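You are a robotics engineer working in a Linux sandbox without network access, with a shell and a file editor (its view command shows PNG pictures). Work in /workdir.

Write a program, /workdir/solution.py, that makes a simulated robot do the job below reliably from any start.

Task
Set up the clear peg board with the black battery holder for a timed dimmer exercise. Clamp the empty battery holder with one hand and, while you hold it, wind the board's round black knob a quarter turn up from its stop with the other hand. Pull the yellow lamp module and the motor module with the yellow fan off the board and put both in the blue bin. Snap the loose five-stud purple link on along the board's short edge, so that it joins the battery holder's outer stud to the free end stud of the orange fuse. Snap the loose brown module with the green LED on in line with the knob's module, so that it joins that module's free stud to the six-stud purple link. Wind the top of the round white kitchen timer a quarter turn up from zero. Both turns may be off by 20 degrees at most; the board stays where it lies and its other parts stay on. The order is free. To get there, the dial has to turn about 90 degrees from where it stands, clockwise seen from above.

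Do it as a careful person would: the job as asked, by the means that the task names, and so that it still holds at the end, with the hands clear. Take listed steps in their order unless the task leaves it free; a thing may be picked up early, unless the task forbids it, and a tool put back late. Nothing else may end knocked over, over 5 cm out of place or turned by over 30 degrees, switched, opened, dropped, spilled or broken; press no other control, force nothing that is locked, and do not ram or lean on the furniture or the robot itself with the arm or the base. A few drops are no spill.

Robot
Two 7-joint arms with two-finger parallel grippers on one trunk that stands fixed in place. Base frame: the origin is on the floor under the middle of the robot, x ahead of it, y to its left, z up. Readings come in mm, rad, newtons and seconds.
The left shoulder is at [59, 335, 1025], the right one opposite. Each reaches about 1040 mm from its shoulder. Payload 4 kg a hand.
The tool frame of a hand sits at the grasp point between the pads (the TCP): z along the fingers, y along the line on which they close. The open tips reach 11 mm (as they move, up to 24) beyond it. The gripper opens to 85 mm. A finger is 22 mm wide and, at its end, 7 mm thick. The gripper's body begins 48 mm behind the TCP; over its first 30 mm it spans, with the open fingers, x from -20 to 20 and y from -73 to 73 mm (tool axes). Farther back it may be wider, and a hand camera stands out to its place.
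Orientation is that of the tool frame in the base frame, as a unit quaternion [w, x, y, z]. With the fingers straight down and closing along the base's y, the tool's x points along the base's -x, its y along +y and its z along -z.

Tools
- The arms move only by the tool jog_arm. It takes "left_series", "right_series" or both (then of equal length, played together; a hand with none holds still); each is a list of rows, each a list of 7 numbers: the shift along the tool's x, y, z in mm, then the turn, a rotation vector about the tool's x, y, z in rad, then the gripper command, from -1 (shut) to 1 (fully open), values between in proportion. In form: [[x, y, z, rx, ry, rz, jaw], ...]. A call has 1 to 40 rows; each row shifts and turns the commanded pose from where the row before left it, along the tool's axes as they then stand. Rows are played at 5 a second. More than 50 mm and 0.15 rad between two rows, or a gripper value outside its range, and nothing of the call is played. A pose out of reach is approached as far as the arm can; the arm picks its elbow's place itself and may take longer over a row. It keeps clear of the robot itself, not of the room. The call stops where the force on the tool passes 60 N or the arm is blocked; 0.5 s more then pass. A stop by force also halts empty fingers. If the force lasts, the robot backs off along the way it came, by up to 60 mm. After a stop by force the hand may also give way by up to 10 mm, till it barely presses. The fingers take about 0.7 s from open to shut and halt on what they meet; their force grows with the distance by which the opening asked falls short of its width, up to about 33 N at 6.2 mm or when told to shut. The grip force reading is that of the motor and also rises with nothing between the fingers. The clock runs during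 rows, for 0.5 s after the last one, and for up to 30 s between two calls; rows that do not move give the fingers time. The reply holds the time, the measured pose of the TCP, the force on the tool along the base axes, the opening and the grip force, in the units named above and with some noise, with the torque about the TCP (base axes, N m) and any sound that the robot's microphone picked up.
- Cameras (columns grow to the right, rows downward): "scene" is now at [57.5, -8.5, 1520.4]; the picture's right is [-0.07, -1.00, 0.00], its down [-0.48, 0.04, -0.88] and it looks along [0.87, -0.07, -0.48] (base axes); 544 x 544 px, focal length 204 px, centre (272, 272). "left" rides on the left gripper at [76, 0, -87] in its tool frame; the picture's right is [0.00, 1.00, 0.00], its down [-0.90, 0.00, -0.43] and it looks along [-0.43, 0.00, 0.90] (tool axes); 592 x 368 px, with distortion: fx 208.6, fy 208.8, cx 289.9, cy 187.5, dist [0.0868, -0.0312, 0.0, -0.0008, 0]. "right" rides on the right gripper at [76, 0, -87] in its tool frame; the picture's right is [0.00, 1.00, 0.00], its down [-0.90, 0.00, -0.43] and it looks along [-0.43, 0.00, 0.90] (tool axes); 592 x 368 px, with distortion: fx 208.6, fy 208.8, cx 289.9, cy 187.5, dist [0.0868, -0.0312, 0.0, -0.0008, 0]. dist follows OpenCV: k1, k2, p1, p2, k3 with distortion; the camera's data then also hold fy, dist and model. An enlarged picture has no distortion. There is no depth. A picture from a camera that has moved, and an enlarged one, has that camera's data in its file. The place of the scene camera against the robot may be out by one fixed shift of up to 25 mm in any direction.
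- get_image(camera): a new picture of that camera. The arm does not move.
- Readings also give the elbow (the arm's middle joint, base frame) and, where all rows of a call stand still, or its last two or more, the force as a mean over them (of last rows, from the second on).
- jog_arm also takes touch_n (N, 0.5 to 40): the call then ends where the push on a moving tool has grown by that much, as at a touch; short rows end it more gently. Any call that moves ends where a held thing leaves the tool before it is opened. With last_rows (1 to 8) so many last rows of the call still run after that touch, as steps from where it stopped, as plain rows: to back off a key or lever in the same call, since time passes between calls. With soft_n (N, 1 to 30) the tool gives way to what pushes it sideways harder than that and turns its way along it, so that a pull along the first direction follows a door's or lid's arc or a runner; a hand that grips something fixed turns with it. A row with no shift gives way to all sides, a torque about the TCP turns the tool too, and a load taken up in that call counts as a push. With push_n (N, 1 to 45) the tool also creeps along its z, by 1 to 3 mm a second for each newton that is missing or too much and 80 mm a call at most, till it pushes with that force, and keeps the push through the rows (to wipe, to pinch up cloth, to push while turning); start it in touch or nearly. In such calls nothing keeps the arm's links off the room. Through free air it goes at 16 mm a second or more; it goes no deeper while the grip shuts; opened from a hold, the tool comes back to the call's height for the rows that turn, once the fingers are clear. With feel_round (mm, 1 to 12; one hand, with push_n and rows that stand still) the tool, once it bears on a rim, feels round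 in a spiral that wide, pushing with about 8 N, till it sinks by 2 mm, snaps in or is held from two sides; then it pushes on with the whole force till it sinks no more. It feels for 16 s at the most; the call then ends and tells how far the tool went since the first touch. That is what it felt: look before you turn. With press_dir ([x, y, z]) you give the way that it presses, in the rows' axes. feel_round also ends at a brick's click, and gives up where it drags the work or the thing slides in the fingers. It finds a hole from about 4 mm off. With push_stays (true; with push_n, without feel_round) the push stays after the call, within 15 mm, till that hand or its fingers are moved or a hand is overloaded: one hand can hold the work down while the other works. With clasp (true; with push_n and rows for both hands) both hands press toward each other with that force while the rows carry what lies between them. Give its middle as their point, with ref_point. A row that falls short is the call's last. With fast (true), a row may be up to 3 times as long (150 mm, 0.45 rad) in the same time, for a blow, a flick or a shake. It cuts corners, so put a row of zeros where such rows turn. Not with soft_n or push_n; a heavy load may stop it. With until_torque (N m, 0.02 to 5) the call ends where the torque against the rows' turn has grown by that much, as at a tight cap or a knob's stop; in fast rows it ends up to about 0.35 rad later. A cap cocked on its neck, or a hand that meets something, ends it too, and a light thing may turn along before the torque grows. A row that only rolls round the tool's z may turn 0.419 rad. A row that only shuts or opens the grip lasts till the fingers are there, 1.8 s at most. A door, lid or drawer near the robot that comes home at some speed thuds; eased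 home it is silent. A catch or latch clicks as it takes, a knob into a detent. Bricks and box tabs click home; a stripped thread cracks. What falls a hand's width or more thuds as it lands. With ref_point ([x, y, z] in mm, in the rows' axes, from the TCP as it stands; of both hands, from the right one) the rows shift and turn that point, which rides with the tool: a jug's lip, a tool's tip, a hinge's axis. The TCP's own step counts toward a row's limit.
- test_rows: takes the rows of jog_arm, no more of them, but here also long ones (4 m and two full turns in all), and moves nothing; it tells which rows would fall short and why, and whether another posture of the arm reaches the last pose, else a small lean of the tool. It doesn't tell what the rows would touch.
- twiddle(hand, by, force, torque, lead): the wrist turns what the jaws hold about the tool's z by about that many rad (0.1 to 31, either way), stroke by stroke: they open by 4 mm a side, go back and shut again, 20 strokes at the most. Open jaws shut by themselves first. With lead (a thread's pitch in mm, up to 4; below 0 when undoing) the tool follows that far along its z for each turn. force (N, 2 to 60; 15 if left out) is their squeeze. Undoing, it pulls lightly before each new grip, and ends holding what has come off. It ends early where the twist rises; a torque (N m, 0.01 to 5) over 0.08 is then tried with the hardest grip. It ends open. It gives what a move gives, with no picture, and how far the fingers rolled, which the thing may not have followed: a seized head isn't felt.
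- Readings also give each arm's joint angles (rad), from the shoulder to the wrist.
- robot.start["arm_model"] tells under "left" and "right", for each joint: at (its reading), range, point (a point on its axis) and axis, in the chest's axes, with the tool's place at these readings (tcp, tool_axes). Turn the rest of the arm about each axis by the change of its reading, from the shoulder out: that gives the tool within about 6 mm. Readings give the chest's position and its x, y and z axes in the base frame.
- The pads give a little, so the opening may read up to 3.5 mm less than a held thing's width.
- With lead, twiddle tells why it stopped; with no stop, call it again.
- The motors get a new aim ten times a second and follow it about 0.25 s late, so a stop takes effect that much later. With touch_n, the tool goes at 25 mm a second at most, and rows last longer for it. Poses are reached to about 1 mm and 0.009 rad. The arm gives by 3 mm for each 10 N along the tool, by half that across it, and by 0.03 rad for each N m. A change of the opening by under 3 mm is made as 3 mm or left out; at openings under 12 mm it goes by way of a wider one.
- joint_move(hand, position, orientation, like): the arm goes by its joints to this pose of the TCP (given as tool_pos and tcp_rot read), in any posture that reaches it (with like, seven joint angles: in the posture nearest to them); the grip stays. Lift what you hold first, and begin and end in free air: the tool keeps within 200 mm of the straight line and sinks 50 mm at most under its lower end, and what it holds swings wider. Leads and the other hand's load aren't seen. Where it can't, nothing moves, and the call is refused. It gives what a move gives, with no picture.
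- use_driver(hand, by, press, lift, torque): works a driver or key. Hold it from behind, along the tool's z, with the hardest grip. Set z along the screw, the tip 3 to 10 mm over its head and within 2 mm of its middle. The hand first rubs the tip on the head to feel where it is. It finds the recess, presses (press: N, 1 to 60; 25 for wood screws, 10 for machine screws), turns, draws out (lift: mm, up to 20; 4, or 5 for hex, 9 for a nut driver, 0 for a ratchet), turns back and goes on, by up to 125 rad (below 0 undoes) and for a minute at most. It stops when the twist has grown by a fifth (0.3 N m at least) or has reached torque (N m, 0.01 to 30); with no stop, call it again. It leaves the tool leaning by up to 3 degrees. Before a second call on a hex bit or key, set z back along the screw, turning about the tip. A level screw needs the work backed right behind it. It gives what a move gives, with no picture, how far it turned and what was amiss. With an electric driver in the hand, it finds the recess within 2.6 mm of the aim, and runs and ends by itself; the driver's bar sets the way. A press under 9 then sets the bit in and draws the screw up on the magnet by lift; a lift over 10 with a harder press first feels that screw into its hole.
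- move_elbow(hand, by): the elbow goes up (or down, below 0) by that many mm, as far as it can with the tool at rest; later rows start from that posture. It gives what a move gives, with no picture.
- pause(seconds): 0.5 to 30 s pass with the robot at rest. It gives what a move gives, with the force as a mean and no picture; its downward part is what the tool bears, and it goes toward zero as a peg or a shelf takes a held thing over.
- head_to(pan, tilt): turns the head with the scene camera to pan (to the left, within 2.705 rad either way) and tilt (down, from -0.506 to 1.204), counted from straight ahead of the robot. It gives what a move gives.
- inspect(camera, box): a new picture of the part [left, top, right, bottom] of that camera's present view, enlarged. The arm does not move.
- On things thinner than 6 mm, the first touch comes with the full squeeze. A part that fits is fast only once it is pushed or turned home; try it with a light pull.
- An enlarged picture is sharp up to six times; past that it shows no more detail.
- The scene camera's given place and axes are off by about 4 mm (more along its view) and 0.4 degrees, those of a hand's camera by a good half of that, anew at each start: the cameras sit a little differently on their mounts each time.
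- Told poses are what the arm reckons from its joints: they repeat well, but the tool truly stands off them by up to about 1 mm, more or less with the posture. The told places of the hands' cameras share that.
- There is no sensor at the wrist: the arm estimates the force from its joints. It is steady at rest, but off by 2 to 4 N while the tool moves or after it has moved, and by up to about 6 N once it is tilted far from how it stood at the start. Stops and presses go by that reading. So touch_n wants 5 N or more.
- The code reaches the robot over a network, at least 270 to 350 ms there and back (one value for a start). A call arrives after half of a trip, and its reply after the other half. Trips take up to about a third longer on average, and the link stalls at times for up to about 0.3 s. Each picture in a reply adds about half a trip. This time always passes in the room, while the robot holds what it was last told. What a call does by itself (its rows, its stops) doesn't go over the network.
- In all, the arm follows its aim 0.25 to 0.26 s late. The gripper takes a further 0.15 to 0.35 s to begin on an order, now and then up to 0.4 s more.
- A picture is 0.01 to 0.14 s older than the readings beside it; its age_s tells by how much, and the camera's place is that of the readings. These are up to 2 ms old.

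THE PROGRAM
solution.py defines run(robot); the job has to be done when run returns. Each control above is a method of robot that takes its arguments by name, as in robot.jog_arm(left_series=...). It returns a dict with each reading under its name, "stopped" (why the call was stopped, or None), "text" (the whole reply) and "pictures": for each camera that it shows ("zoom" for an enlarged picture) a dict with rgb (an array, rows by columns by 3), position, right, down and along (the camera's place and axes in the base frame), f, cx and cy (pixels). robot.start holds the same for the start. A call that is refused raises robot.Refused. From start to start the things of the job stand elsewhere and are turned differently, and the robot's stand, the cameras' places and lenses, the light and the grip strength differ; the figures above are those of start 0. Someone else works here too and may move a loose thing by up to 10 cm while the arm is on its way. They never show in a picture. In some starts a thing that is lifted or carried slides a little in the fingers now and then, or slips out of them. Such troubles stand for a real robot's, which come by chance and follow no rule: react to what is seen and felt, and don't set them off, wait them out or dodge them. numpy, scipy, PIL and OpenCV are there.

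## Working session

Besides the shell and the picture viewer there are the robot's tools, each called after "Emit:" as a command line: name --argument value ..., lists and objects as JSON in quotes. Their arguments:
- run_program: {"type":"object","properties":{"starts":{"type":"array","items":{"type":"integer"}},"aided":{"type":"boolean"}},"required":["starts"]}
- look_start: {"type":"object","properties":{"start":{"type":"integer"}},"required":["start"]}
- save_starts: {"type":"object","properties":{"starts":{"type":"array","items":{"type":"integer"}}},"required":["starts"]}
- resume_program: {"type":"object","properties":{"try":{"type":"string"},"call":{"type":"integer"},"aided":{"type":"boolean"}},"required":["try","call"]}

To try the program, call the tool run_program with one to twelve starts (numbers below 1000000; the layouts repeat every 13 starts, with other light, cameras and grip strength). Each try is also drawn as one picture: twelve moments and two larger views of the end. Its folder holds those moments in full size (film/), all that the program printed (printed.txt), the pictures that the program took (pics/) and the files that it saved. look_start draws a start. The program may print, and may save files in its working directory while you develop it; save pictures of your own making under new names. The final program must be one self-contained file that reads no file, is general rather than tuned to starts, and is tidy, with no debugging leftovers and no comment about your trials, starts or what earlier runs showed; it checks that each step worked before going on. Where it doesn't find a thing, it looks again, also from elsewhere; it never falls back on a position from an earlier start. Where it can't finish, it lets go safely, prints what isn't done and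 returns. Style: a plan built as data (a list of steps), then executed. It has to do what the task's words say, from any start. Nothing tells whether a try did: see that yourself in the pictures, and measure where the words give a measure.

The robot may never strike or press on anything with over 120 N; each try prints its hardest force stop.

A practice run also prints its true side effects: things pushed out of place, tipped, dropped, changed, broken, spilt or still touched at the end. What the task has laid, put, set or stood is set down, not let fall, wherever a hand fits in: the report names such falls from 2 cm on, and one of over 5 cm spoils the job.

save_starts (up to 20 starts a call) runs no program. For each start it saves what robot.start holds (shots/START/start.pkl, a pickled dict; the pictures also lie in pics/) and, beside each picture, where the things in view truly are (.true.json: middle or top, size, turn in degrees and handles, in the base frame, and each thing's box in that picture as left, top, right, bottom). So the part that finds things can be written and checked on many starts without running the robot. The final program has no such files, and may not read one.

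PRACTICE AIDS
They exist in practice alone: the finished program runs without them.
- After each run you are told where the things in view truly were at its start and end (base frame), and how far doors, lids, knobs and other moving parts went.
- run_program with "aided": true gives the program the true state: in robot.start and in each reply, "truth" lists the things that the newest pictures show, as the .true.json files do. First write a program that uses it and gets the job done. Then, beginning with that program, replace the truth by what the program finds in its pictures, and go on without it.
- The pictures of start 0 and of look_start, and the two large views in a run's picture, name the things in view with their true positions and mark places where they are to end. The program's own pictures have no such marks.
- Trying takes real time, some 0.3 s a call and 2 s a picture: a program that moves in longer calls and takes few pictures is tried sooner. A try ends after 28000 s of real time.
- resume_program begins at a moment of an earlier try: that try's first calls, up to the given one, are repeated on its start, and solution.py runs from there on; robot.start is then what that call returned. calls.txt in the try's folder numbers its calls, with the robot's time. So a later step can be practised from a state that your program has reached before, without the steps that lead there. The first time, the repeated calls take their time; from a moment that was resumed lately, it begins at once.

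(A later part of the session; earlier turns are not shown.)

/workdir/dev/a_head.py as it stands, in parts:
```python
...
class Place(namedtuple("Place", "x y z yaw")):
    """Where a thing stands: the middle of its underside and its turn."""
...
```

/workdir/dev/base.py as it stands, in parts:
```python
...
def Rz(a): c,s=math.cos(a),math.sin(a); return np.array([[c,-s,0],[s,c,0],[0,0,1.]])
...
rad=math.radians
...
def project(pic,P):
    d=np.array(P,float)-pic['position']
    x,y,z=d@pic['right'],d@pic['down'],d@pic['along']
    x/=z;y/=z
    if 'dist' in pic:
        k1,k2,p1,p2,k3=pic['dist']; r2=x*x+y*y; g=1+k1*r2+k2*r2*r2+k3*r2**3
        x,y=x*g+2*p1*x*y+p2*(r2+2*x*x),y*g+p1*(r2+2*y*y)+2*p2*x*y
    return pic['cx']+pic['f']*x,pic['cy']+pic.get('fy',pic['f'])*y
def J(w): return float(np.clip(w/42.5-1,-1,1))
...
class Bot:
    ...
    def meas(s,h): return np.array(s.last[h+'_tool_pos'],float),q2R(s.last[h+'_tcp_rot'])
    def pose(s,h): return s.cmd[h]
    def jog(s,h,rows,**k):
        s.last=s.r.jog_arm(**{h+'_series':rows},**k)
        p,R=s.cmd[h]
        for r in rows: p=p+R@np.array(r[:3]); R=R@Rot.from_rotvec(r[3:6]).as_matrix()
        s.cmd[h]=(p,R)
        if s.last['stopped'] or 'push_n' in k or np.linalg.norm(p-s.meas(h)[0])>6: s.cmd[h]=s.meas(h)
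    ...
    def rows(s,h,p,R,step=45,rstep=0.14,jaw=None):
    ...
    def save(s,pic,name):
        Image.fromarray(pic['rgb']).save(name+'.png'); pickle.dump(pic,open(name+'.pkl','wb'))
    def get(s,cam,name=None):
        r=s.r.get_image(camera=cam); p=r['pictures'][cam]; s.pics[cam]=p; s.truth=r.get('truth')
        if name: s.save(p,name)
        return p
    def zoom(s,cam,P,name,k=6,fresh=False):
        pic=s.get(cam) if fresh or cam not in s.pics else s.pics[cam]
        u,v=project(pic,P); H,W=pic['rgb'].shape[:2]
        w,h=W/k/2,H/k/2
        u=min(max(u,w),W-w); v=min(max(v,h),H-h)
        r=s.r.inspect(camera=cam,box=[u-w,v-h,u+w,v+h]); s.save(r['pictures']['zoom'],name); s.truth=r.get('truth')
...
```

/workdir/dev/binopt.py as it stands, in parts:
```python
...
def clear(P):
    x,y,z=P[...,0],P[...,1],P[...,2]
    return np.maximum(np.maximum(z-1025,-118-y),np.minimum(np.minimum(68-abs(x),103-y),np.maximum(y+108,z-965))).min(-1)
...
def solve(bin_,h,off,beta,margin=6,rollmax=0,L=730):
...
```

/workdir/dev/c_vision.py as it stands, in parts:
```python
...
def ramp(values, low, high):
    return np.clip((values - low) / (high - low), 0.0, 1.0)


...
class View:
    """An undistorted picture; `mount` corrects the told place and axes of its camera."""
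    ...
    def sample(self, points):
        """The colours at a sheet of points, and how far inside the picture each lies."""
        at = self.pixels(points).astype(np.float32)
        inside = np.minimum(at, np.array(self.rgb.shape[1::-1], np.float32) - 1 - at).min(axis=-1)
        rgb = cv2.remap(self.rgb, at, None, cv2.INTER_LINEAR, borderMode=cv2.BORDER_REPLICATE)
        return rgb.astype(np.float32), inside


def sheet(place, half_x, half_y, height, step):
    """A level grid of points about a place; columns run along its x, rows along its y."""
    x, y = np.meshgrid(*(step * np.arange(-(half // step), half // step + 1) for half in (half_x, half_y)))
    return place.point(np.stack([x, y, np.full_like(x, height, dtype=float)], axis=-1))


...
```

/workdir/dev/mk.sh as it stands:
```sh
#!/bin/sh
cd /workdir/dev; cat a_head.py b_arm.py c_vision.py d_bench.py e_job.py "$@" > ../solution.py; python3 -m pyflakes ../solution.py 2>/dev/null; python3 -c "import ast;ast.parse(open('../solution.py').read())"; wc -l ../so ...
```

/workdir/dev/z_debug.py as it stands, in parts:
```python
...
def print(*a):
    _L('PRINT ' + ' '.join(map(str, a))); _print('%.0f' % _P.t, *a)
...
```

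Emit:
resume_program --try "022_start11" --call 83

```text
start 11: the program ran to its end; ended at 421 s after 115 calls; force stops 0; side effects: dimmer was pushed out of place; picture: runs/028_start11/film.png
truly, at the start (base frame, mm): battery holder middle [590.0, 168.0, 915.0], turned -90.0 degrees; dimmer knob middle [485.0, 28.0, 924.0], turned to 0.0 degrees (shut 0.0, open 270.0); lamp module middle [541.0, 84.0, 928.0], turned -90.0 degrees; spares bin middle [766.0, 292.0, 962.0], turned 6.0 degrees; fan motor middle [541.0, -28.0, 929.0], turned -90.0 degrees; practice board middle [541.0, 70.0, 904.0], turned -90.0 degrees; dial middle [764.0, -139.0, 948.0], turned to 0.0 degrees (shut 0.0, open 355.0); medium link middle [457.0, 112.0, 917.0], turned -90.0 degrees; fuse module middle [457.0, 168.0, 910.0], turned -90.0 degrees; lamp switch module middle [485.0, 84.0, 910.0], turned -90.0 degrees; green led module middle [441.0, -150.0, 906.0], turned 0.0 degrees; fan middle [541.0, -28.0, 950.0], turned to -0.0 degrees (shut 0.0, open 360.0); medium link middle [457.0, 0.0, 917.0], turned -90.0 degrees; fan key middle [485.0, -28.0, 920.0], slid to -0.0 (shut 0.0, open 3.0); dimmer module middle [485.0, 28.0, 911.0], turned -90.0 degrees; push key module middle [485.0, -28.0, 911.0], turned -90.0 degrees
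truly, at the end (base frame, mm): battery holder middle [587.0, 170.0, 915.0], turned -90.0 degrees; dimmer knob middle [482.0, 27.0, 924.0], turned to 141.3 degrees (shut 0.0, open 270.0); spares bin middle [766.0, 292.0, 962.0], turned 6.0 degrees; practice board middle [540.0, 72.0, 904.0], turned -90.0 degrees; dial middle [764.0, -139.0, 948.0], turned to 0.0 degrees (shut 0.0, open 355.0); back bay spring middle [607.0, 195.0, 920.0], slid to -0.0 (shut 0.0, open 3.0); front bay spring middle [588.0, 144.0, 920.0], slid to -0.0 (shut 0.0, open 3.0); dimmer module middle [482.0, 27.0, 911.0], turned -10.0 degrees; medium link middle [456.0, 1.0, 918.0], turned -92.0 degrees; fan key middle [484.0, -27.0, 920.0], slid to -0.0 (shut 0.0, open 3.0); lamp switch middle [480.0, 85.0, 917.0], slid to 0.0 (shut 0.0, open 6.0); push key module middle [484.0, -27.0, 911.0], turned -90.0 degrees; lamp switch module middle [483.0, 85.0, 910.0], turned -90.0 degrees; five-stud link middle [571.0, 280.0, 905.0], turned 0.0 degrees; medium link middle [455.0, 113.0, 917.0], turned -90.0 degrees; six-stud link middle [568.0, 44.0, 910.0], turned -90.0 degrees
truly, parts that move: dimmer knob turns from 0 (shut) to 270 (open) degrees: 0 at the start, 0 to 171 on the way, 141.3 at the end; dial turns from 0 (shut) to 355 (open) degrees: 0 at the start, 0 to 0 on the way, 0 at the end; fan turns from 0 (shut) to 360 (open) degrees: -0 at the start, -0 to -0 on the way, -0 at the end; fan key slides from 0 (shut) to 3 (open) mm: -0 at the start, -0 to -0 on the way, -0 at the end; back bay spring slides from 0 (shut) to 3 (open) mm: -0 at the start, -0 to -0 on the way, -0 at the end; front bay spring slides from 0 (shut) to 3 (open) mm: -0 at the start, -0 to -0 on the way, -0 at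 the end; lamp switch slides from 0 (shut) to 6 (open) mm: 0 at the start, 0 to 0 on the way, 0 at the end
clamp 68 68.5 0.0
(0, 0) 1 3.3 [-0.2, 0.0, -1.2] [0.0, -0.07, 0.04] []
(1, 0) 1 1.9 [-0.3, 0.2, -1.1] [-0.02, -0.08, 0.04] []
(1, 0) -1 3.4 [-0.4, 0.2, -1.0] [-0.02, -0.09, 0.04] []
(0, -1) 1 1.1 [-0.5, 0.3, -1.0] [-0.02, -0.11, 0.04] []
(0, -1) -1 2.3 [-0.6, 0.7, -1.1] [-0.08, -0.12, 0.08] []
(2, 0) 1 0.5 [-0.8, 0.6, -1.0] [-0.07, -0.16, 0.07] []
(2, 0) -1 2.8 [-0.8, 0.6, -1.0] [-0.06, -0.16, 0.06] []
clamp 59.0 59.6 0.8
(1, 0) 1 0.0 [-1.0, 0.6, -0.4] [-0.14, -0.17, 0.09] ['rpop, pop']
(1, 0) -1 2.5 [-0.7, 1.3, -0.6] [-0.11, -0.18, 0.12] []
(0, -1) 1 3.0 [-0.7, 1.4, -0.6] [-0.12, -0.22, 0.11] []
(0, -1) -1 0.2 [-1.1, 1.0, -0.9] [-0.13, -0.19, 0.11] []
(2, 0) 1 2.6 [-1.2, 0.7, -0.8] [-0.13, -0.2, 0.13] []
(2, 0) -1 3.2 [-0.8, 0.5, -0.7] [-0.14, -0.2, 0.12] []
clamp 58.6 59.2 3.2
(1, 0) 1 3.2 [-1.4, 0.6, -0.5] [-0.16, -0.18, 0.1] []
(1, 0) -1 2.8 [-1.0, 0.8, -1.0] [-0.17, -0.18, 0.11] ['rpop']
(0, -1) 1 3.0 [-1.0, 0.7, -1.2] [-0.2, -0.2, 0.13] []
(0, -1) -1 3.2 [-1.0, 1.0, -1.1] [-0.19, -0.2, 0.13] []
(2, 0) 1 3.4 [-1.1, 1.0, -1.0] [-0.18, -0.22, 0.1] []
(2, 0) -1 3.5 [-1.1, 1.1, -1.1] [-0.18, -0.21, 0.1] []
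clamp 57 59.2 17.7
(1, 0) 1 3.4 [-1.2, 1.0, -0.6] [-0.15, -0.23, 0.1] []
(1, 0) -1 3.3 [-1.2, 1.1, -0.8] [-0.18, -0.28, 0.08] []
(0, -1) 1 3.4 [-1.4, 1.1, -0.7] [-0.2, -0.28, 0.13] []
(0, -1) -1 3.1 [-1.3, 1.3, -0.8] [-0.19, -0.28, 0.12] []
(2, 0) 1 2.8 [-1.2, 1.3, -0.7] [-0.21, -0.28, 0.12] []
(2, 0) -1 3.6 [-1.3, 1.3, -1.1] [-0.2, -0.28, 0.12] []
['push14snap']
```

```bash
cd /workdir && cat dev/base.py > solution.py; cat >> solution.py <<'EOF'
def now(b):
    r=b.r.get_image(camera='scene')
    return [t.get('now') for t in r['truth'] if t['name']=='dimmer knob'][0]
H=[]
def h(b,t=''):
    H.extend(t+l[7:] for l in b.last['text'].splitlines() if l.startswith('heard'))
    if b.last['stopped']: H.append(t+'STOP')
def run(robot):
    b=Bot(robot)
    Z=lambda w,n=2:[[0,0,0,0,0,0,J(w)]]*n
    b.jog('left',Z(57))
    p0,R0=b.pose('right'); w=14
    k=0
    for d in ((0,0),(1,0),(1,0),(-1,0),(-1,0),(0,1),(0,1),(0,-1),(0,-1),(2,0),(2,0)):
        sg=1 if k<120 else -1
        R=R0 if sg>0 else R0@Rz(rad(90))
        b.jog('right',b.rows('right',p0+[*d,0],R,jaw=J(26))); h(b,'m')
        b.jog('right',Z(w,3)); h(b,'c'); g0=b.last['right_gripper_force']
        b.jog('right',Z(w,6),push_n=14); h(b,'p'); F0=b.last['right_contact_force']
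        b.jog('right',[[0,0,0,0,0,sg*rad(90)/15,J(w)]]*15,push_n=14); h(b,'r'); F1=b.last['right_contact_force']; z=b.last['right_tool_pos'][2]
        b.jog('right',Z(26)); h(b,'o')
        k1=now(b); print(d,sg,'->',round(k1-k),'g',g0,F0,F1,z,H); k=k1; H.clear()
    b.jog('left',Z(68))
EOF
```

```text
(no output)
```

Emit:
resume_program --try "022_start11" --call 83 --aided true

```text
start 11: the program ran to its end; ended at 353 s after 68 calls; force stops 2, the hardest at 60 N; side effects: dimmer came off; fan key came off; picture: runs/029_start11/film.png
truly, at the start (base frame, mm): battery holder middle [590.0, 168.0, 915.0], turned -90.0 degrees; dimmer knob middle [485.0, 28.0, 924.0], turned to 0.0 degrees (shut 0.0, open 270.0); lamp module middle [541.0, 84.0, 928.0], turned -90.0 degrees; spares bin middle [766.0, 292.0, 962.0], turned 6.0 degrees; fan motor middle [541.0, -28.0, 929.0], turned -90.0 degrees; practice board middle [541.0, 70.0, 904.0], turned -90.0 degrees; dial middle [764.0, -139.0, 948.0], turned to 0.0 degrees (shut 0.0, open 355.0); medium link middle [457.0, 112.0, 917.0], turned -90.0 degrees; fuse module middle [457.0, 168.0, 910.0], turned -90.0 degrees; lamp switch module middle [485.0, 84.0, 910.0], turned -90.0 degrees; green led module middle [441.0, -150.0, 906.0], turned 0.0 degrees; fan middle [541.0, -28.0, 950.0], turned to -0.0 degrees (shut 0.0, open 360.0); medium link middle [457.0, 0.0, 917.0], turned -90.0 degrees; fan key middle [485.0, -28.0, 920.0], slid to -0.0 (shut 0.0, open 3.0); dimmer module middle [485.0, 28.0, 911.0], turned -90.0 degrees; push key module middle [485.0, -28.0, 911.0], turned -90.0 degrees
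truly, at the end (base frame, mm): battery holder middle [589.0, 170.0, 915.0], turned -90.0 degrees; dimmer knob middle [520.0, 30.0, 924.0], turned to 44.1 degrees (shut 0.0, open 270.0); spares bin middle [766.0, 292.0, 962.0], turned 6.0 degrees; practice board middle [546.0, 70.0, 904.0], turned -87.0 degrees; dial middle [764.0, -139.0, 948.0], turned to 0.0 degrees (shut 0.0, open 355.0); front bay spring middle [590.0, 145.0, 920.0], slid to -0.0 (shut 0.0, open 3.0); back bay spring middle [609.0, 196.0, 918.0], slid to -0.0 (shut 0.0, open 3.0); dimmer module middle [520.0, 30.0, 911.0], turned -93.0 degrees; medium link middle [466.0, -5.0, 918.0], turned -66.0 degrees; lamp switch middle [486.0, 81.0, 917.0], slid to 0.0 (shut 0.0, open 6.0); lamp switch module middle [489.0, 81.0, 910.0], turned -87.0 degrees; fan key middle [491.0, -36.0, 920.0], slid to -0.0 (shut 0.0, open 3.0); push key module middle [491.0, -36.0, 911.0], turned -101.0 degrees; medium link middle [459.0, 107.0, 917.0], turned -87.0 degrees; six-stud link middle [576.0, 44.0, 910.0], turned -87.0 degrees; five-stud link middle [571.0, 280.0, 905.0], turned 0.0 degrees
truly, parts that move: dimmer knob turns from 0 (shut) to 270 (open) degrees: 0 at the start, 0 to 86.6 on the way, 44.1 at the end; dial turns from 0 (shut) to 355 (open) degrees: 0 at the start, 0 to 0 on the way, 0 at the end; fan turns from 0 (shut) to 360 (open) degrees: -0 at the start, -0 to -0 on the way, -0 at the end; fan key slides from 0 (shut) to 3 (open) mm: -0 at the start, -0 to -0 on the way, -0 at the end; back bay spring slides from 0 (shut) to 3 (open) mm: -0 at the start, -0 to -0 on the way, -0 at the end; front bay spring slides from 0 (shut) to 3 (open) mm: -0 at the start, -0 to -0 on the way, -0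 at the end; lamp switch slides from 0 (shut) to 6 (open) mm: 0 at the start, 0 to 0 on the way, 0 at the end
(0, 0) 1 -> 86 g 16.8 [-2.8, -2.2, 13.9] [-2.2, -2.7, 14.8] 944.0 ['cpop', 'psnap, pop', 'opop, pop']
(1, 0) 1 -> 0 g 19.0 [-3.1, -1.9, 13.8] [-0.2, -1.2, 6.3] 935.8 ['msnap', 'cpop']
(1, 0) 1 -> -4 g 18.8 [-3.4, -0.6, 14.3] [0.7, 1.1, 13.4] 935.7 []
(-1, 0) 1 -> -14 g 19.1 [-4.4, -3.2, 14.0] [4.5, 5.7, 16.5] 935.8 ['rsnap', 'opop']
(-1, 0) 1 -> -1 g 18.2 [-1.3, -3.1, 13.0] [-2.9, 1.3, 12.2] 935.6 ['rpop']
(0, 1) 1 -> 4 g 0.0 [-5.2, -1.0, 13.3] [-1.9, 1.6, 1.5] 936.3 ['cSTOP', 'rsnap', 'rSTOP']
(0, 1) 1 -> 0 g 0.1 [-2.4, -2.2, 13.7] [-1.1, -0.8, 1.2] 936.4 ['rSTOP']
(0, -1) 1 -> -10 g 0.1 [-3.3, -0.5, 14.1] [-2.9, -1.9, 11.7] 936.0 []
(0, -1) 1 -> -17 g 0.1 [-3.4, -2.5, 13.5] [-2.3, -2.6, 14.7] 935.7 ['mpop', 'psnap']
(2, 0) 1 -> 0 g 0.3 [-3.6, -2.7, 14.0] [-1.1, 1.8, 15.2] 935.5 ['mpop', 'rsnap', 'opop']
(2, 0) 1 -> 0 g 0.0 [-3.5, -3.4, 13.7] [1.3, 2.9, 14.9] 935.7 []
```

```bash
cd /workdir && cat dev/base.py > solution.py; cat >> solution.py <<'EOF'
def now(b):
    r=b.r.get_image(camera='scene')
    return [t.get('now') for t in r['truth'] if t['name']=='dimmer knob'][0]
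H=[]
def h(b,t=''):
    H.extend(t+l[7:] for l in b.last['text'].splitlines() if l.startswith('heard'))
    if b.last['stopped']: H.append(t+'STOP')
def run(robot):
    b=Bot(robot)
    Z=lambda w,n=2:[[0,0,0,0,0,0,J(w)]]*n
    b.jog('left',Z(57))
    p0,R0=b.pose('right'); w=16.4
    k=0
    for d in ((0,0),(1,0),(1,0),(-1,0),(0,1),(0,-1),(-1.5,-1),(0,1.5),(2,0),(2,0),(0,2),(0,-2),(-2.5,0)):
        sg=1 if k<120 else -1
        R=R0 if sg>0 else R0@Rz(rad(90))
        b.jog('right',b.rows('right',p0+[*d,0],R,jaw=J(23))); h(b,'m'); g=[]; t=b.last['time']
        for i in range(6):
            b.jog('right',Z(w,2)+[[0,0,0,0,0,sg*rad(15)/2,J(w)]]*2); h(b,'r%d'%i); g.append(b.last['right_gripper_force'])
            b.jog('right',Z(23,1)); h(b,'o')
        k1=now(b); print(d,sg,'->',round(k1-k),'g',g,H,round(b.last['time']-t)); k=k1; H.clear()
    b.jog('left',Z(68))
EOF
```

```text
(no output)
```

Emit:
resume_program --try "022_start11" --call 83 --aided true

```text
start 11: the program ran to its end; ended at 486 s after 184 calls; force stops 0; side effects: none; picture: runs/030_start11/film.png
truly, at the start (base frame, mm): battery holder middle [590.0, 168.0, 915.0], turned -90.0 degrees; dimmer knob middle [485.0, 28.0, 924.0], turned to 0.0 degrees (shut 0.0, open 270.0); lamp module middle [541.0, 84.0, 928.0], turned -90.0 degrees; spares bin middle [766.0, 292.0, 962.0], turned 6.0 degrees; fan motor middle [541.0, -28.0, 929.0], turned -90.0 degrees; practice board middle [541.0, 70.0, 904.0], turned -90.0 degrees; dial middle [764.0, -139.0, 948.0], turned to 0.0 degrees (shut 0.0, open 355.0); medium link middle [457.0, 112.0, 917.0], turned -90.0 degrees; fuse module middle [457.0, 168.0, 910.0], turned -90.0 degrees; lamp switch module middle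 [485.0, 84.0, 910.0], turned -90.0 degrees; green led module middle [441.0, -150.0, 906.0], turned 0.0 degrees; fan middle [541.0, -28.0, 950.0], turned to -0.0 degrees (shut 0.0, open 360.0); medium link middle [457.0, 0.0, 917.0], turned -90.0 degrees; fan key middle [485.0, -28.0, 920.0], slid to -0.0 (shut 0.0, open 3.0); dimmer module middle [485.0, 28.0, 911.0], turned -90.0 degrees; push key module middle [485.0, -28.0, 911.0], turned -90.0 degrees
truly, at the end (base frame, mm): battery holder middle [589.0, 170.0, 915.0], turned -90.0 degrees; dimmer knob middle [486.0, 30.0, 924.0], turned to 62.6 degrees (shut 0.0, open 270.0); spares bin middle [766.0, 292.0, 962.0], turned 6.0 degrees; practice board middle [541.0, 72.0, 904.0], turned -90.0 degrees; dial middle [764.0, -139.0, 948.0], turned to 0.0 degrees (shut 0.0, open 355.0); back bay spring middle [609.0, 195.0, 919.0], slid to -0.0 (shut 0.0, open 3.0); front bay spring middle [590.0, 144.0, 919.0], slid to -0.0 (shut 0.0, open 3.0); dimmer module middle [486.0, 30.0, 911.0], turned -90.0 degrees; medium link middle [457.0, 1.0, 917.0], turned -87.0 degrees; fan key middle [486.0, -26.0, 920.0], slid to -0.0 (shut 0.0, open 3.0); lamp switch middle [482.0, 86.0, 917.0], slid to 0.0 (shut 0.0, open 6.0); push key module middle [486.0, -26.0, 911.0], turned -90.0 degrees; lamp switch module middle [485.0, 86.0, 910.0], turned -90.0 degrees; medium link middle [457.0, 113.0, 917.0], turned -90.0 degrees; six-stud link middle [570.0, 44.0, 910.0], turned -90.0 degrees; five-stud link middle [571.0, 280.0, 905.0], turned 0.0 degrees
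truly, parts that move: dimmer knob turns from 0 (shut) to 270 (open) degrees: 0 at the start, 0 to 172.2 on the way, 62.6 at the end; dial turns from 0 (shut) to 355 (open) degrees: 0 at the start, 0 to 0 on the way, 0 at the end; fan turns from 0 (shut) to 360 (open) degrees: -0 at the start, -0 to -0 on the way, -0 at the end; fan key slides from 0 (shut) to 3 (open) mm: -0 at the start, -0 to -0 on the way, -0 at the end; back bay spring slides from 0 (shut) to 3 (open) mm: -0 at the start, -0 to -0 on the way, -0 at the end; front bay spring slides from 0 (shut) to 3 (open) mm: -0 at the start, -0 to -0 on the way, -0 at the end; lamp switch slides from 0 (shut) to 6 (open) mm: 0 at the start, 0 to 0 on the way, 0 at the end
(0, 0) 1 -> 82 g [2.6, 0.7, 2.4, 1.0, 2.8, 0.8] [] 20
(1, 0) 1 -> 90 g [2.9, 3.6, 2.8, 3.2, 3.3, 2.8] ['r0pop', 'opop'] 20
(1, 0) -1 -> -89 g [3.0, 3.6, 3.1, 3.6, 3.3, 3.6] ['r0snap'] 19
(-1, 0) 1 -> 90 g [3.1, 3.5, 2.9, 3.3, 3.4, 3.1] [] 20
(0, 1) -1 -> -90 g [3.7, 3.1, 3.5, 3.1, 3.2, 3.7] ['opop', 'r4snap', 'r5pop, pop'] 19
(0, -1) 1 -> 90 g [3.6, 3.8, 2.7, 3.3, 3.4, 3.2] ['r0snap'] 20
(-1.5, -1) -1 -> -90 g [2.8, 3.2, 3.1, 3.5, 2.8, 3.0] [] 19
(0, 1.5) 1 -> 87 g [3.3, 3.7, 3.2, 2.9, 2.9, 3.4] ['r4pop, pop'] 20
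(2, 0) -1 -> -90 g [3.5, 3.1, 3.7, 3.0, 3.5, 3.5] ['r2snap', 'r4pop'] 20
(2, 0) 1 -> 70 g [3.5, 0.6, 2.6, 0.2, 3.1, 1.1] ['r0snap', 'r5pop'] 20
(0, 2) -1 -> -86 g [2.3, 3.2, 2.9, 2.9, 3.3, 3.2] ['r1snap'] 20
(0, -2) 1 -> 84 g [3.7, 3.2, 3.2, 3.9, 3.6, 3.6] ['r0pop'] 19
(-2.5, 0) -1 -> -85 g [2.8, 2.7, 3.1, 3.5, 2.6, 3.2] ['r1snap', 'r4pop'] 20
```

```bash
cd /workdir && cat dev/base.py > solution.py; cat >> solution.py <<'EOF'
def run(robot):
    b=Bot(robot)
    Z=lambda w,n=2:[[0,0,0,0,0,0,J(w)]]*n
    p0,R0=b.pose('right')
    def shot(name):
        p,R=b.meas('right')
        b.zoom('right',p+R@[0,0,15.3],name,k=5)
        pic=pickle.load(open(name+'.pkl','rb')); pic['p']=p; pic['R']=R; pickle.dump(pic,open(name+'.pkl','wb'))
    b.get('right','wide')
    def goto(a,d=(0,0),w=28): b.jog('right',b.rows('right',p0+[*d,0],R0@Rz(rad(a)),jaw=J(w)))
    import copy
    base=b.pics['right']; pb,Rb=b.meas('right')
    def shot(name):
        u,v=project(base,pb+Rb@[0,0,15.3]); w,h=592/10,368/10
        r=b.r.inspect(camera='right',box=[u-w,v-h,u+w,v+h]); pic=dict(r['pictures']['zoom']); b.last=r
        pic['p'],pic['R']=b.meas('right'); b.save(pic,name)
    b.jog('left',Z(57))
    for a in (0,45,90): goto(a); shot('a%d'%a)
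    goto(0,(-1,0)); shot('b0'); goto(90,(-1,0)); shot('b90')
    b.jog('left',Z(68))
    # self-centring with the board free
    for rep in range(2):
      for a in (90,0):
        goto(a); b.jog('right',Z(16.4,3)); b.jog('right',Z(28))
    for a in (0,45,90): goto(a); shot('c%d'%a)
    goto(0)
    for rep in range(2):
        b.jog('right',Z(16.4,3)); b.jog('right',[[0,0,0,0,0,rad(90)/12,J(16.4)]]*12); b.jog('right',Z(28)); shot('d%d_90'%rep); goto(0); shot('d%d_0'%rep)
EOF
```

```text
(no output)
```

Emit:
resume_program --try "022_start11" --call 83

```text
start 11: the program crashed; ended at 210 s after 4 calls; force stops 0; side effects: cell holder is still touched; picture: runs/031_start11/film.png
truly, at the start (base frame, mm): battery holder middle [590.0, 168.0, 915.0], turned -90.0 degrees; dimmer knob middle [485.0, 28.0, 924.0], turned to 0.0 degrees (shut 0.0, open 270.0); lamp module middle [541.0, 84.0, 928.0], turned -90.0 degrees; spares bin middle [766.0, 292.0, 962.0], turned 6.0 degrees; fan motor middle [541.0, -28.0, 929.0], turned -90.0 degrees; practice board middle [541.0, 70.0, 904.0], turned -90.0 degrees; dial middle [764.0, -139.0, 948.0], turned to 0.0 degrees (shut 0.0, open 355.0); medium link middle [457.0, 112.0, 917.0], turned -90.0 degrees; fuse module middle [457.0, 168.0, 910.0], turned -90.0 degrees; lamp switch module middle [485.0, 84.0, 910.0], turned -90.0 degrees; green led module middle [441.0, -150.0, 906.0], turned 0.0 degrees; fan middle [541.0, -28.0, 950.0], turned to -0.0 degrees (shut 0.0, open 360.0); medium link middle [457.0, 0.0, 917.0], turned -90.0 degrees; fan key middle [485.0, -28.0, 920.0], slid to -0.0 (shut 0.0, open 3.0); dimmer module middle [485.0, 28.0, 911.0], turned -90.0 degrees; push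 key module middle [485.0, -28.0, 911.0], turned -90.0 degrees
truly, at the end (base frame, mm): battery holder middle [589.0, 169.0, 915.0], turned -90.0 degrees; dimmer knob middle [485.0, 29.0, 924.0], turned to 0.0 degrees (shut 0.0, open 270.0); spares bin middle [766.0, 292.0, 962.0], turned 6.0 degrees; practice board middle [541.0, 71.0, 904.0], turned -90.0 degrees; dial middle [764.0, -139.0, 948.0], turned to 0.0 degrees (shut 0.0, open 355.0); back bay spring middle [608.0, 195.0, 920.0], slid to -0.0 (shut 0.0, open 3.0); front bay spring middle [589.0, 144.0, 920.0], slid to -0.0 (shut 0.0, open 3.0); dimmer module middle [485.0, 29.0, 911.0], turned -90.0 degrees; medium link middle [457.0, 1.0, 917.0], turned -90.0 degrees; fan key middle [485.0, -27.0, 920.0], slid to -0.0 (shut 0.0, open 3.0); lamp switch middle [482.0, 85.0, 917.0], slid to 0.0 (shut 0.0, open 6.0); push key module middle [485.0, -27.0, 911.0], turned -90.0 degrees; lamp switch module middle [485.0, 85.0, 910.0], turned -90.0 degrees; six-stud link middle [569.0, 43.0, 910.0], turned -90.0 degrees; medium link middle [457.0, 113.0, 917.0], turned -90.0 degrees; five-stud link middle [571.0, 280.0, 905.0], turned 0.0 degrees
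truly, parts that move: dimmer knob turns from 0 (shut) to 270 (open) degrees: 0 at the start, 0 to 0 on the way, 0 at the end; dial turns from 0 (shut) to 355 (open) degrees: 0 at the start, 0 to 0 on the way, 0 at the end; fan turns from 0 (shut) to 360 (open) degrees: -0 at the start, -0 to -0 on the way, -0 at the end; fan key slides from 0 (shut) to 3 (open) mm: -0 at the start, -0 to -0 on the way, -0 at the end; back bay spring slides from 0 (shut) to 3 (open) mm: -0 at the start, -0 to -0 on the way, -0 at the end; front bay spring slides from 0 (shut) to 3 (open) mm: -0 at the start, -0 to -0 on the way, -0 at the end; lamp switch slides from 0 (shut) to 6 (open) mm: 0 at the start, 0 to 0 on the way, 0 at the end
Traceback (most recent call last):
  File "solution.py", line 123, in run
    for a in (0,45,90): goto(a); shot('a%d'%a)
                                 ~~~~^^^^^^^^^
  File "solution.py", line 121, in shot
    pic['p'],pic['R']=b.meas('right'); b.save(pic,name)
                      ~~~~~~^^^^^^^^^
  File "solution.py", line 44, in meas
    def meas(s,h): return np.array(s.last[h+'_tool_pos'],float),q2R(s.last[h+'_tcp_rot'])
                                   ~~~~~~^^^^^^^^^^^^^^^
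KeyError: 'right_tool_pos'
```

```bash
cd /workdir/runs/031_start11 && ls; python3 -c "
from PIL import Image
ims=[Image.open(n+'.png') for n in ('wide','a0','a45','a90','d0_0','d1_90')]
W=Image.new('RGB',(3*592,2*368))
for i,m in enumerate(ims): W.paste(m.resize((592,368)),((i%3)*592,(i//3)*368))
W.save('/tmp/m.png')"
```

```text
calls.txt
film
film.png
pics
printed.txt
solution.py
wide.pkl
wide.pngTraceback (most recent call last):
  File "<string>", line 3, in <module>
    ims=[Image.open(n+'.png') for n in ('wide','a0','a45','a90','d0_0','d1_90')]
         ~~~~~~~~~~^^^^^^^^^^
    fp = builtins.open(filename, "rb")
FileNotFoundError: [Errno 2] No such file or directory: 'a0.png'
```

View /tmp/m.png

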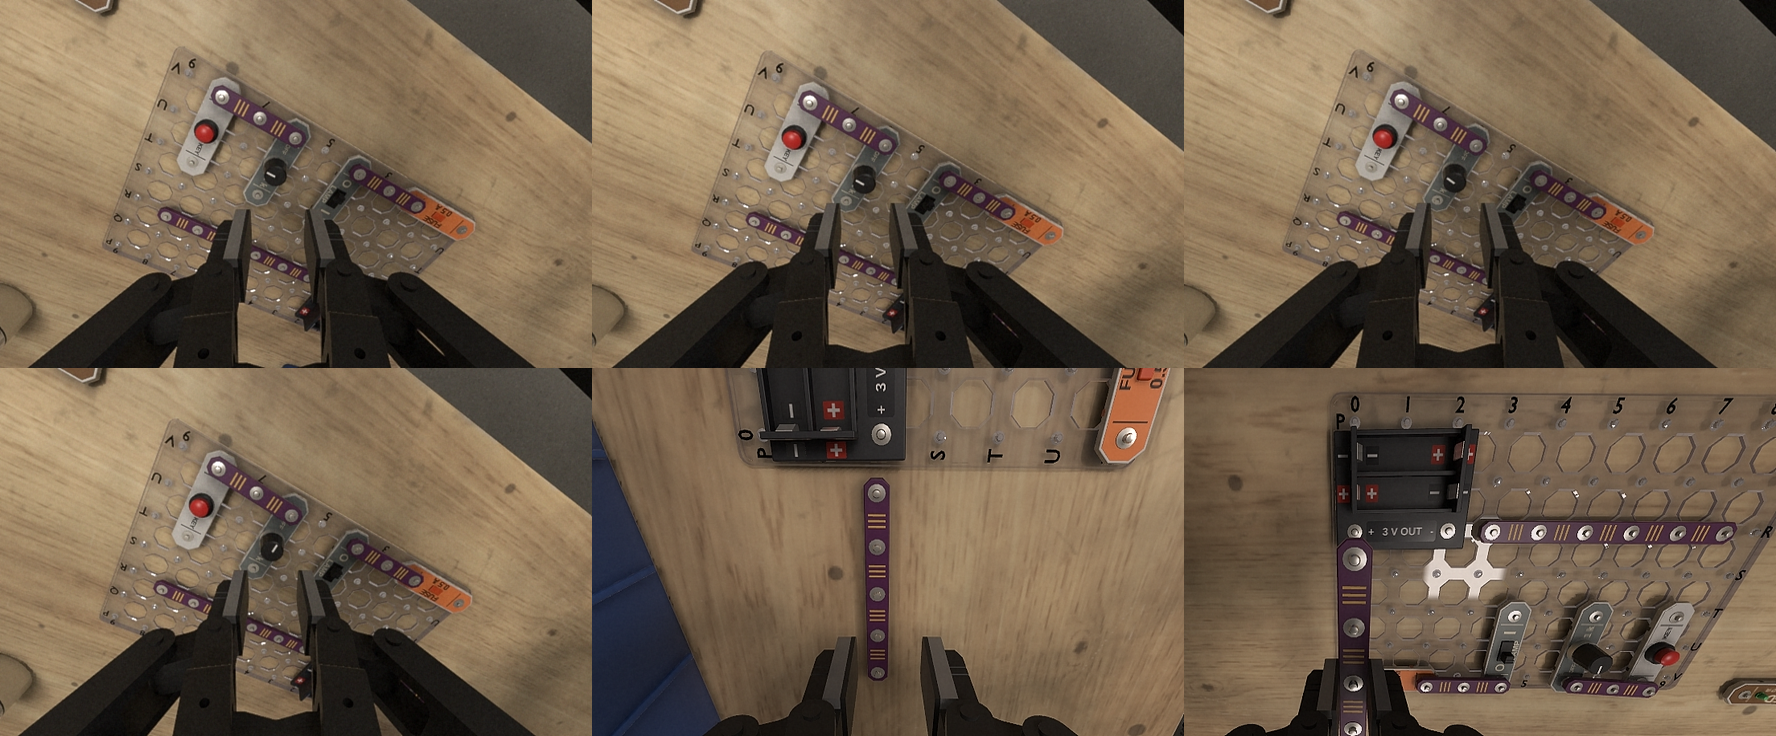

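```bash
cd /workdir && sed -i "s/pic=dict(r\['pictures'\]\['zoom'\]); b.last=r/pic=dict(r['pictures']['zoom'])/" solution.py
```

```text
(no output)
```

Emit:
resume_program --try "022_start11" --call 83

```text
start 11: the program ran to its end; ended at 280 s after 44 calls; force stops 0; side effects: none; picture: runs/032_start11/film.png
truly, at the start (base frame, mm): battery holder middle [590.0, 168.0, 915.0], turned -90.0 degrees; dimmer knob middle [485.0, 28.0, 924.0], turned to 0.0 degrees (shut 0.0, open 270.0); lamp module middle [541.0, 84.0, 928.0], turned -90.0 degrees; spares bin middle [766.0, 292.0, 962.0], turned 6.0 degrees; fan motor middle [541.0, -28.0, 929.0], turned -90.0 degrees; practice board middle [541.0, 70.0, 904.0], turned -90.0 degrees; dial middle [764.0, -139.0, 948.0], turned to 0.0 degrees (shut 0.0, open 355.0); medium link middle [457.0, 112.0, 917.0], turned -90.0 degrees; fuse module middle [457.0, 168.0, 910.0], turned -90.0 degrees; lamp switch module middle [485.0, 84.0, 910.0], turned -90.0 degrees; green led module middle [441.0, -150.0, 906.0], turned 0.0 degrees; fan middle [541.0, -28.0, 950.0], turned to -0.0 degrees (shut 0.0, open 360.0); medium link middle [457.0, 0.0, 917.0], turned -90.0 degrees; fan key middle [485.0, -28.0, 920.0], slid to -0.0 (shut 0.0, open 3.0); dimmer module middle [485.0, 28.0, 911.0], turned -90.0 degrees; push key module middle [485.0, -28.0, 911.0], turned -90.0 degrees
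truly, at the end (base frame, mm): battery holder middle [589.0, 169.0, 915.0], turned -90.0 degrees; dimmer knob middle [484.0, 29.0, 924.0], turned to 135.6 degrees (shut 0.0, open 270.0); spares bin middle [766.0, 292.0, 962.0], turned 6.0 degrees; practice board middle [540.0, 71.0, 904.0], turned -90.0 degrees; dial middle [764.0, -139.0, 948.0], turned to 0.0 degrees (shut 0.0, open 355.0); back bay spring middle [609.0, 194.0, 920.0], slid to -0.0 (shut 0.0, open 3.0); front bay spring middle [590.0, 143.0, 920.0], slid to -0.0 (shut 0.0, open 3.0); dimmer module middle [484.0, 29.0, 911.0], turned -90.0 degrees; medium link middle [456.0, 1.0, 917.0], turned -90.0 degrees; fan key middle [484.0, -27.0, 920.0], slid to -0.0 (shut 0.0, open 3.0); lamp switch middle [481.0, 85.0, 917.0], slid to 0.0 (shut 0.0, open 6.0); lamp switch module middle [484.0, 85.0, 910.0], turned -90.0 degrees; push key module middle [484.0, -27.0, 911.0], turned -90.0 degrees; six-stud link middle [568.0, 43.0, 910.0], turned -90.0 degrees; medium link middle [456.0, 113.0, 917.0], turned -90.0 degrees; five-stud link middle [571.0, 280.0, 905.0], turned 0.0 degrees
truly, parts that move: dimmer knob turns from 0 (shut) to 270 (open) degrees: 0 at the start, 0 to 135.7 on the way, 135.6 at the end; dial turns from 0 (shut) to 355 (open) degrees: 0 at the start, 0 to 0 on the way, 0 at the end; fan turns from 0 (shut) to 360 (open) degrees: -0 at the start, -0 to -0 on the way, -0 at the end; fan key slides from 0 (shut) to 3 (open) mm: -0 at the start, -0 to -0 on the way, -0 at the end; back bay spring slides from 0 (shut) to 3 (open) mm: -0 at the start, -0 to -0 on the way, -0 at the end; front bay spring slides from 0 (shut) to 3 (open) mm: -0 at the start, -0 to -0 on the way, -0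 at the end; lamp switch slides from 0 (shut) to 6 (open) mm: 0 at the start, 0 to 0 on the way, 0 at the end
```

```bash
cd /workdir/runs/032_start11 && python3 -c "
from PIL import Image
ims=[Image.open(n+'.png') for n in ('wide','a0','a45','a90','d0_0','d1_90')]
W=Image.new('RGB',(3*444,2*276))
for i,m in enumerate(ims): W.paste(m.resize((444,276)),((i%3)*444,(i//3)*276))
W.save('/tmp/m.png')"
```

```text
(no output)
```

View /tmp/m.png

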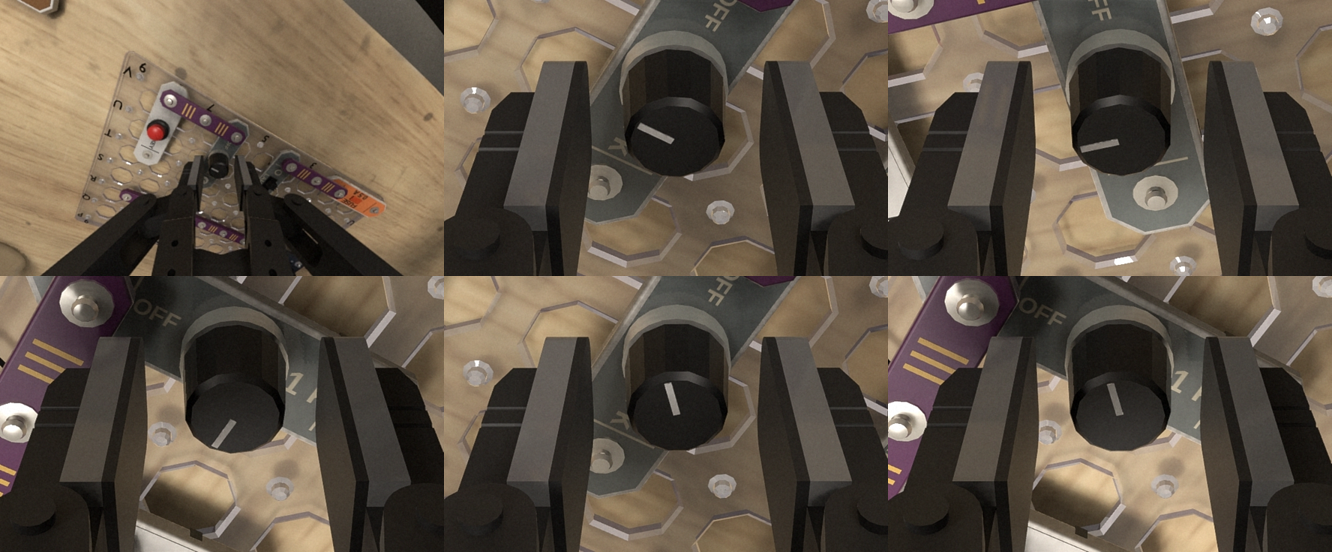

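```bash
cd /workdir/dev && ./mk.sh && cat > /tmp/k.py <<'EOF'
import sys,pickle,time; sys.path.insert(0,'/workdir')
from solution import *
np.set_printoptions(precision=2,suppress=True)
def knob_top(view, point, mid=4.0, half=3.0):
    step, radius = 0.15, 56
    points = sheet(Place(*point, 0.0), 12.5, 12.5, 0.0, step)
    grey = np.log(view.sample(points)[0].mean(axis=-1) + 20.0)
    y, x = np.mgrid[-radius:radius + 1, -radius:radius + 1].astype(np.float32) * step
    fits = []
    for angle in range(-180, 180, 2):
        cos, sin = math.cos(math.radians(angle)), math.sin(math.radians(angle))
        along, across = abs(x * cos + y * sin - mid), abs(y * cos - x * sin)
        line = ramp(along, half+0.15, half-0.15) * ramp(across, 0.85, 0.55)
        dark = ((along < half+1.0) & (across < 2.2)) - line
        _, contrast, _, (column, row) = cv2.minMaxLoc(cv2.matchTemplate(grey, line / line.sum() - dark / dark.sum(), cv2.TM_CCORR))
        fits.append((contrast, angle, row + radius, column + radius))
    contrast, angle, row, column = max(fits)
    return points[row, column], angle, contrast
for half in (2.8,3.0,3.2,3.4):
  print(half)
  for n in ('a0','a45','a90','b0','b90','c0','c45','c90','d0_0','d0_90','d1_0','d1_90')[:12 if half==3.0 else 2]:
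    pic=pickle.load(open('/workdir/runs/032_start11/%s.pkl'%n,'rb')); v=View(pic,np.zeros(6)); p,R=pic['p'],pic['R']
    t=time.time(); k,a,c=knob_top(v,p+R@[0,0,15.3],half=half)
    print(n,p,'k',k[:2],'tool',((k-p)@R)[:2],a,round(c,3),round(time.time()-t,2))
EOF
python3 /tmp/k.py
```

```text
1324 ../solution.py
2.8
a0 [484.1  29.2 945.5] k [483.93  31.21] tool [-0.86  1.76] -88 1.032 0.32
a45 [484.6  29.  945.4] k [485.08  31.7 ] tool [0.24 2.73] -88 0.875 0.3
3.0
a0 [484.1  29.2 945.5] k [483.93  31.36] tool [-0.93  1.89] -88 1.055 0.31
a45 [484.6  29.  945.4] k [485.23  31.55] tool [0.06 2.62] -92 0.885 0.31
a90 [483.8  29.1 945. ] k [486.16  29.99] tool [-0.44  2.53] -88 0.585 0.33
b0 [483.   29.2 945.5] k [483.94  30.98] tool [-1.69  1.1 ] -90 1.06 0.31
b90 [482.5  29.2 945.8] k [486.18  30.8 ] tool [-0.4   3.94] -92 0.609 0.32
c0 [484.2  29.2 945.5] k [483.77  31.34] tool [-0.67  2.04] -90 1.063 0.31
c45 [484.   29.6 945.6] k [484.93  31.55] tool [-0.38  2.11] -92 0.878 0.32
c90 [484.   29.2 945.8] k [485.63  31.12] tool [0.86 2.41] -92 0.566 0.32
d0_0 [483.7  29.3 945.6] k [484.21  31.42] tool [-1.45  1.58] -138 0.983 0.31
d0_90 [483.7  29.8 945.4] k [486.19  30.53] tool [-0.57  2.45] -136 0.649 0.33
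d1_0 [484.   29.5 945.6] k [483.86  30.62] tool [-0.41  0.98] 134 1.094 0.32
d1_90 [483.9  29.3 945.6] k [485.93  29.85] tool [-0.46  1.99] 134 0.643 0.31
3.2
a0 [484.1  29.2 945.5] k [483.93  31.36] tool [-0.93  1.89] -88 1.05 0.31
a45 [484.6  29.  945.4] k [485.08  31.55] tool [0.2  2.58] -90 0.849 0.31
3.4
a0 [484.1  29.2 945.5] k [483.93  31.21] tool [-0.86  1.76] -88 1.008 0.31
a45 [484.6  29.  945.4] k [485.08  31.85] tool [0.28 2.87] -90 0.803 0.3
```

```bash
cd /workdir/dev && python3 - <<'EOF'
s=open('/tmp/k.py').read()
s=s[:s.index('for half in')]+'''
for mid in (4.0,4.4):
  K={}
  for n in ('a0','a45','a90','b0','b90','c0','c45','c90','d0_0','d0_90','d1_0','d1_90'):
    pic=pickle.load(open('/workdir/runs/032_start11/%s.pkl'%n,'rb')); v=View(pic,np.zeros(6)); p,R=pic['p'],pic['R']
    k,a,c=knob_top(v,np.array([484.5,29.5,930.5]),mid=mid,half=3.05); K[n]=(k[:2],R[:2,:2],p[:2])
    if mid==4.0: print(n,p,'k',k[:2],a,round(c,3), 'cam in tool',(pic['position']-p)@R)
  for a,b in (('a0','a90'),('b0','b90'),('c0','c90'),('d0_0','d0_90'),('d1_0','d1_90'),('a0','a45')):
    bias=np.linalg.solve(K[a][1]-K[b][1],K[a][0]-K[b][0]); print(mid,a,b,'bias',bias,'K',K[a][0]-K[a][1]@bias)
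'''
open('/tmp/k.py','w').write(s)
EOF
python3 /tmp/k.py
```

```text
a0 [484.1  29.2 945.5] k [483.75  31.15] -88 1.055 cam in tool [ 75.22   0.2  -86.78]
a45 [484.6  29.  945.4] k [484.8  31.6] -90 0.881 cam in tool [ 75.58   0.6  -86.45]
a90 [483.8  29.1 945. ] k [486.    30.55] -90 0.571 cam in tool [ 75.65   0.18 -87.14]
b0 [483.   29.2 945.5] k [483.75  30.85] -90 1.058 cam in tool [ 75.11   0.19 -86.31]
b90 [482.5  29.2 945.8] k [486.   30.7] -90 0.602 cam in tool [ 75.89   0.19 -86.8 ]
c0 [484.2  29.2 945.5] k [483.45  31.15] -88 1.057 cam in tool [ 75.36   0.14 -86.19]
c45 [484.   29.6 945.6] k [484.65  31.6 ] -90 0.878 cam in tool [ 75.51   0.72 -86.45]
c90 [484.   29.2 945.8] k [485.55  31.15] -90 0.554 cam in tool [ 76.07   0.07 -86.28]
d0_0 [483.7  29.3 945.6] k [483.9   31.45] -136 0.984 cam in tool [ 74.99   0.14 -86.69]
d0_90 [483.7  29.8 945.4] k [486.15  30.7 ] -138 0.638 cam in tool [ 75.7    0.41 -86.52]
d1_0 [484.   29.5 945.6] k [483.75  30.55] 134 1.091 cam in tool [ 75.36   0.51 -86.52]
d1_90 [483.9  29.3 945.6] k [485.85  29.95] 134 0.645 cam in tool [ 75.96   0.26 -86.6 ]
4.0 a0 a90 bias [-0.01  1.65] K [484.57  29.72]
4.0 b0 b90 bias [0.3  1.57] K [484.8   29.65]
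4.0 c0 c90 bias [0.38 1.43] K [484.5   30.11]
4.0 d0_0 d0_90 bias [-0.11  1.67] K [484.65  29.95]
4.0 d1_0 d1_90 bias [-0.04  1.54] K [484.5   29.21]
4.0 a0 a45 bias [0.39 1.44] K [484.82  30.1 ]
4.4 a0 a90 bias [-0.17  1.47] K [484.5   30.25]
4.4 b0 b90 bias [0.27 1.46] K [484.72  30.17]
4.4 c0 c90 bias [0.38 1.43] K [484.65  30.56]
4.4 d0_0 d0_90 bias [-0.06  1.44] K [485.02  30.32]
4.4 d1_0 d1_90 bias [-0.04  1.54] K [484.8   28.91]
4.4 a0 a45 bias [0.42 1.25] K [484.9   30.73]
```

```bash
cd /workdir && cat dev/base.py > solution.py; cat >> solution.py <<'EOF'
def run(robot):
    b=Bot(robot)
    Z=lambda w,n=2:[[0,0,0,0,0,0,J(w)]]*n
    p0,R0=b.pose('right'); p0=p0+[0,0,14]
    def pr(tag): print(tag,b.meas('right')[0]-p0,end=' ')
    def goto(a,d=(0,0)): b.jog('right',b.rows('right',p0+[*d,0],R0@Rz(rad(a)),jaw=J(28)))
    for a in (0,15,30,45,60,90,120,135,150,165):
        goto(a); pr(a)
        b.jog('right',Z(28,3)); pr('')
        b.jog('right',Z(28,3)); pr('')
        print(np.array(b.last['right_joint angles']))
    for d in (0.3,0.6,0.9,0.6,0.3,0):
        goto(165,(d,0)); pr(d); b.jog('right',Z(28,3)); pr(''); print()
EOF
```

```text
(no output)
```

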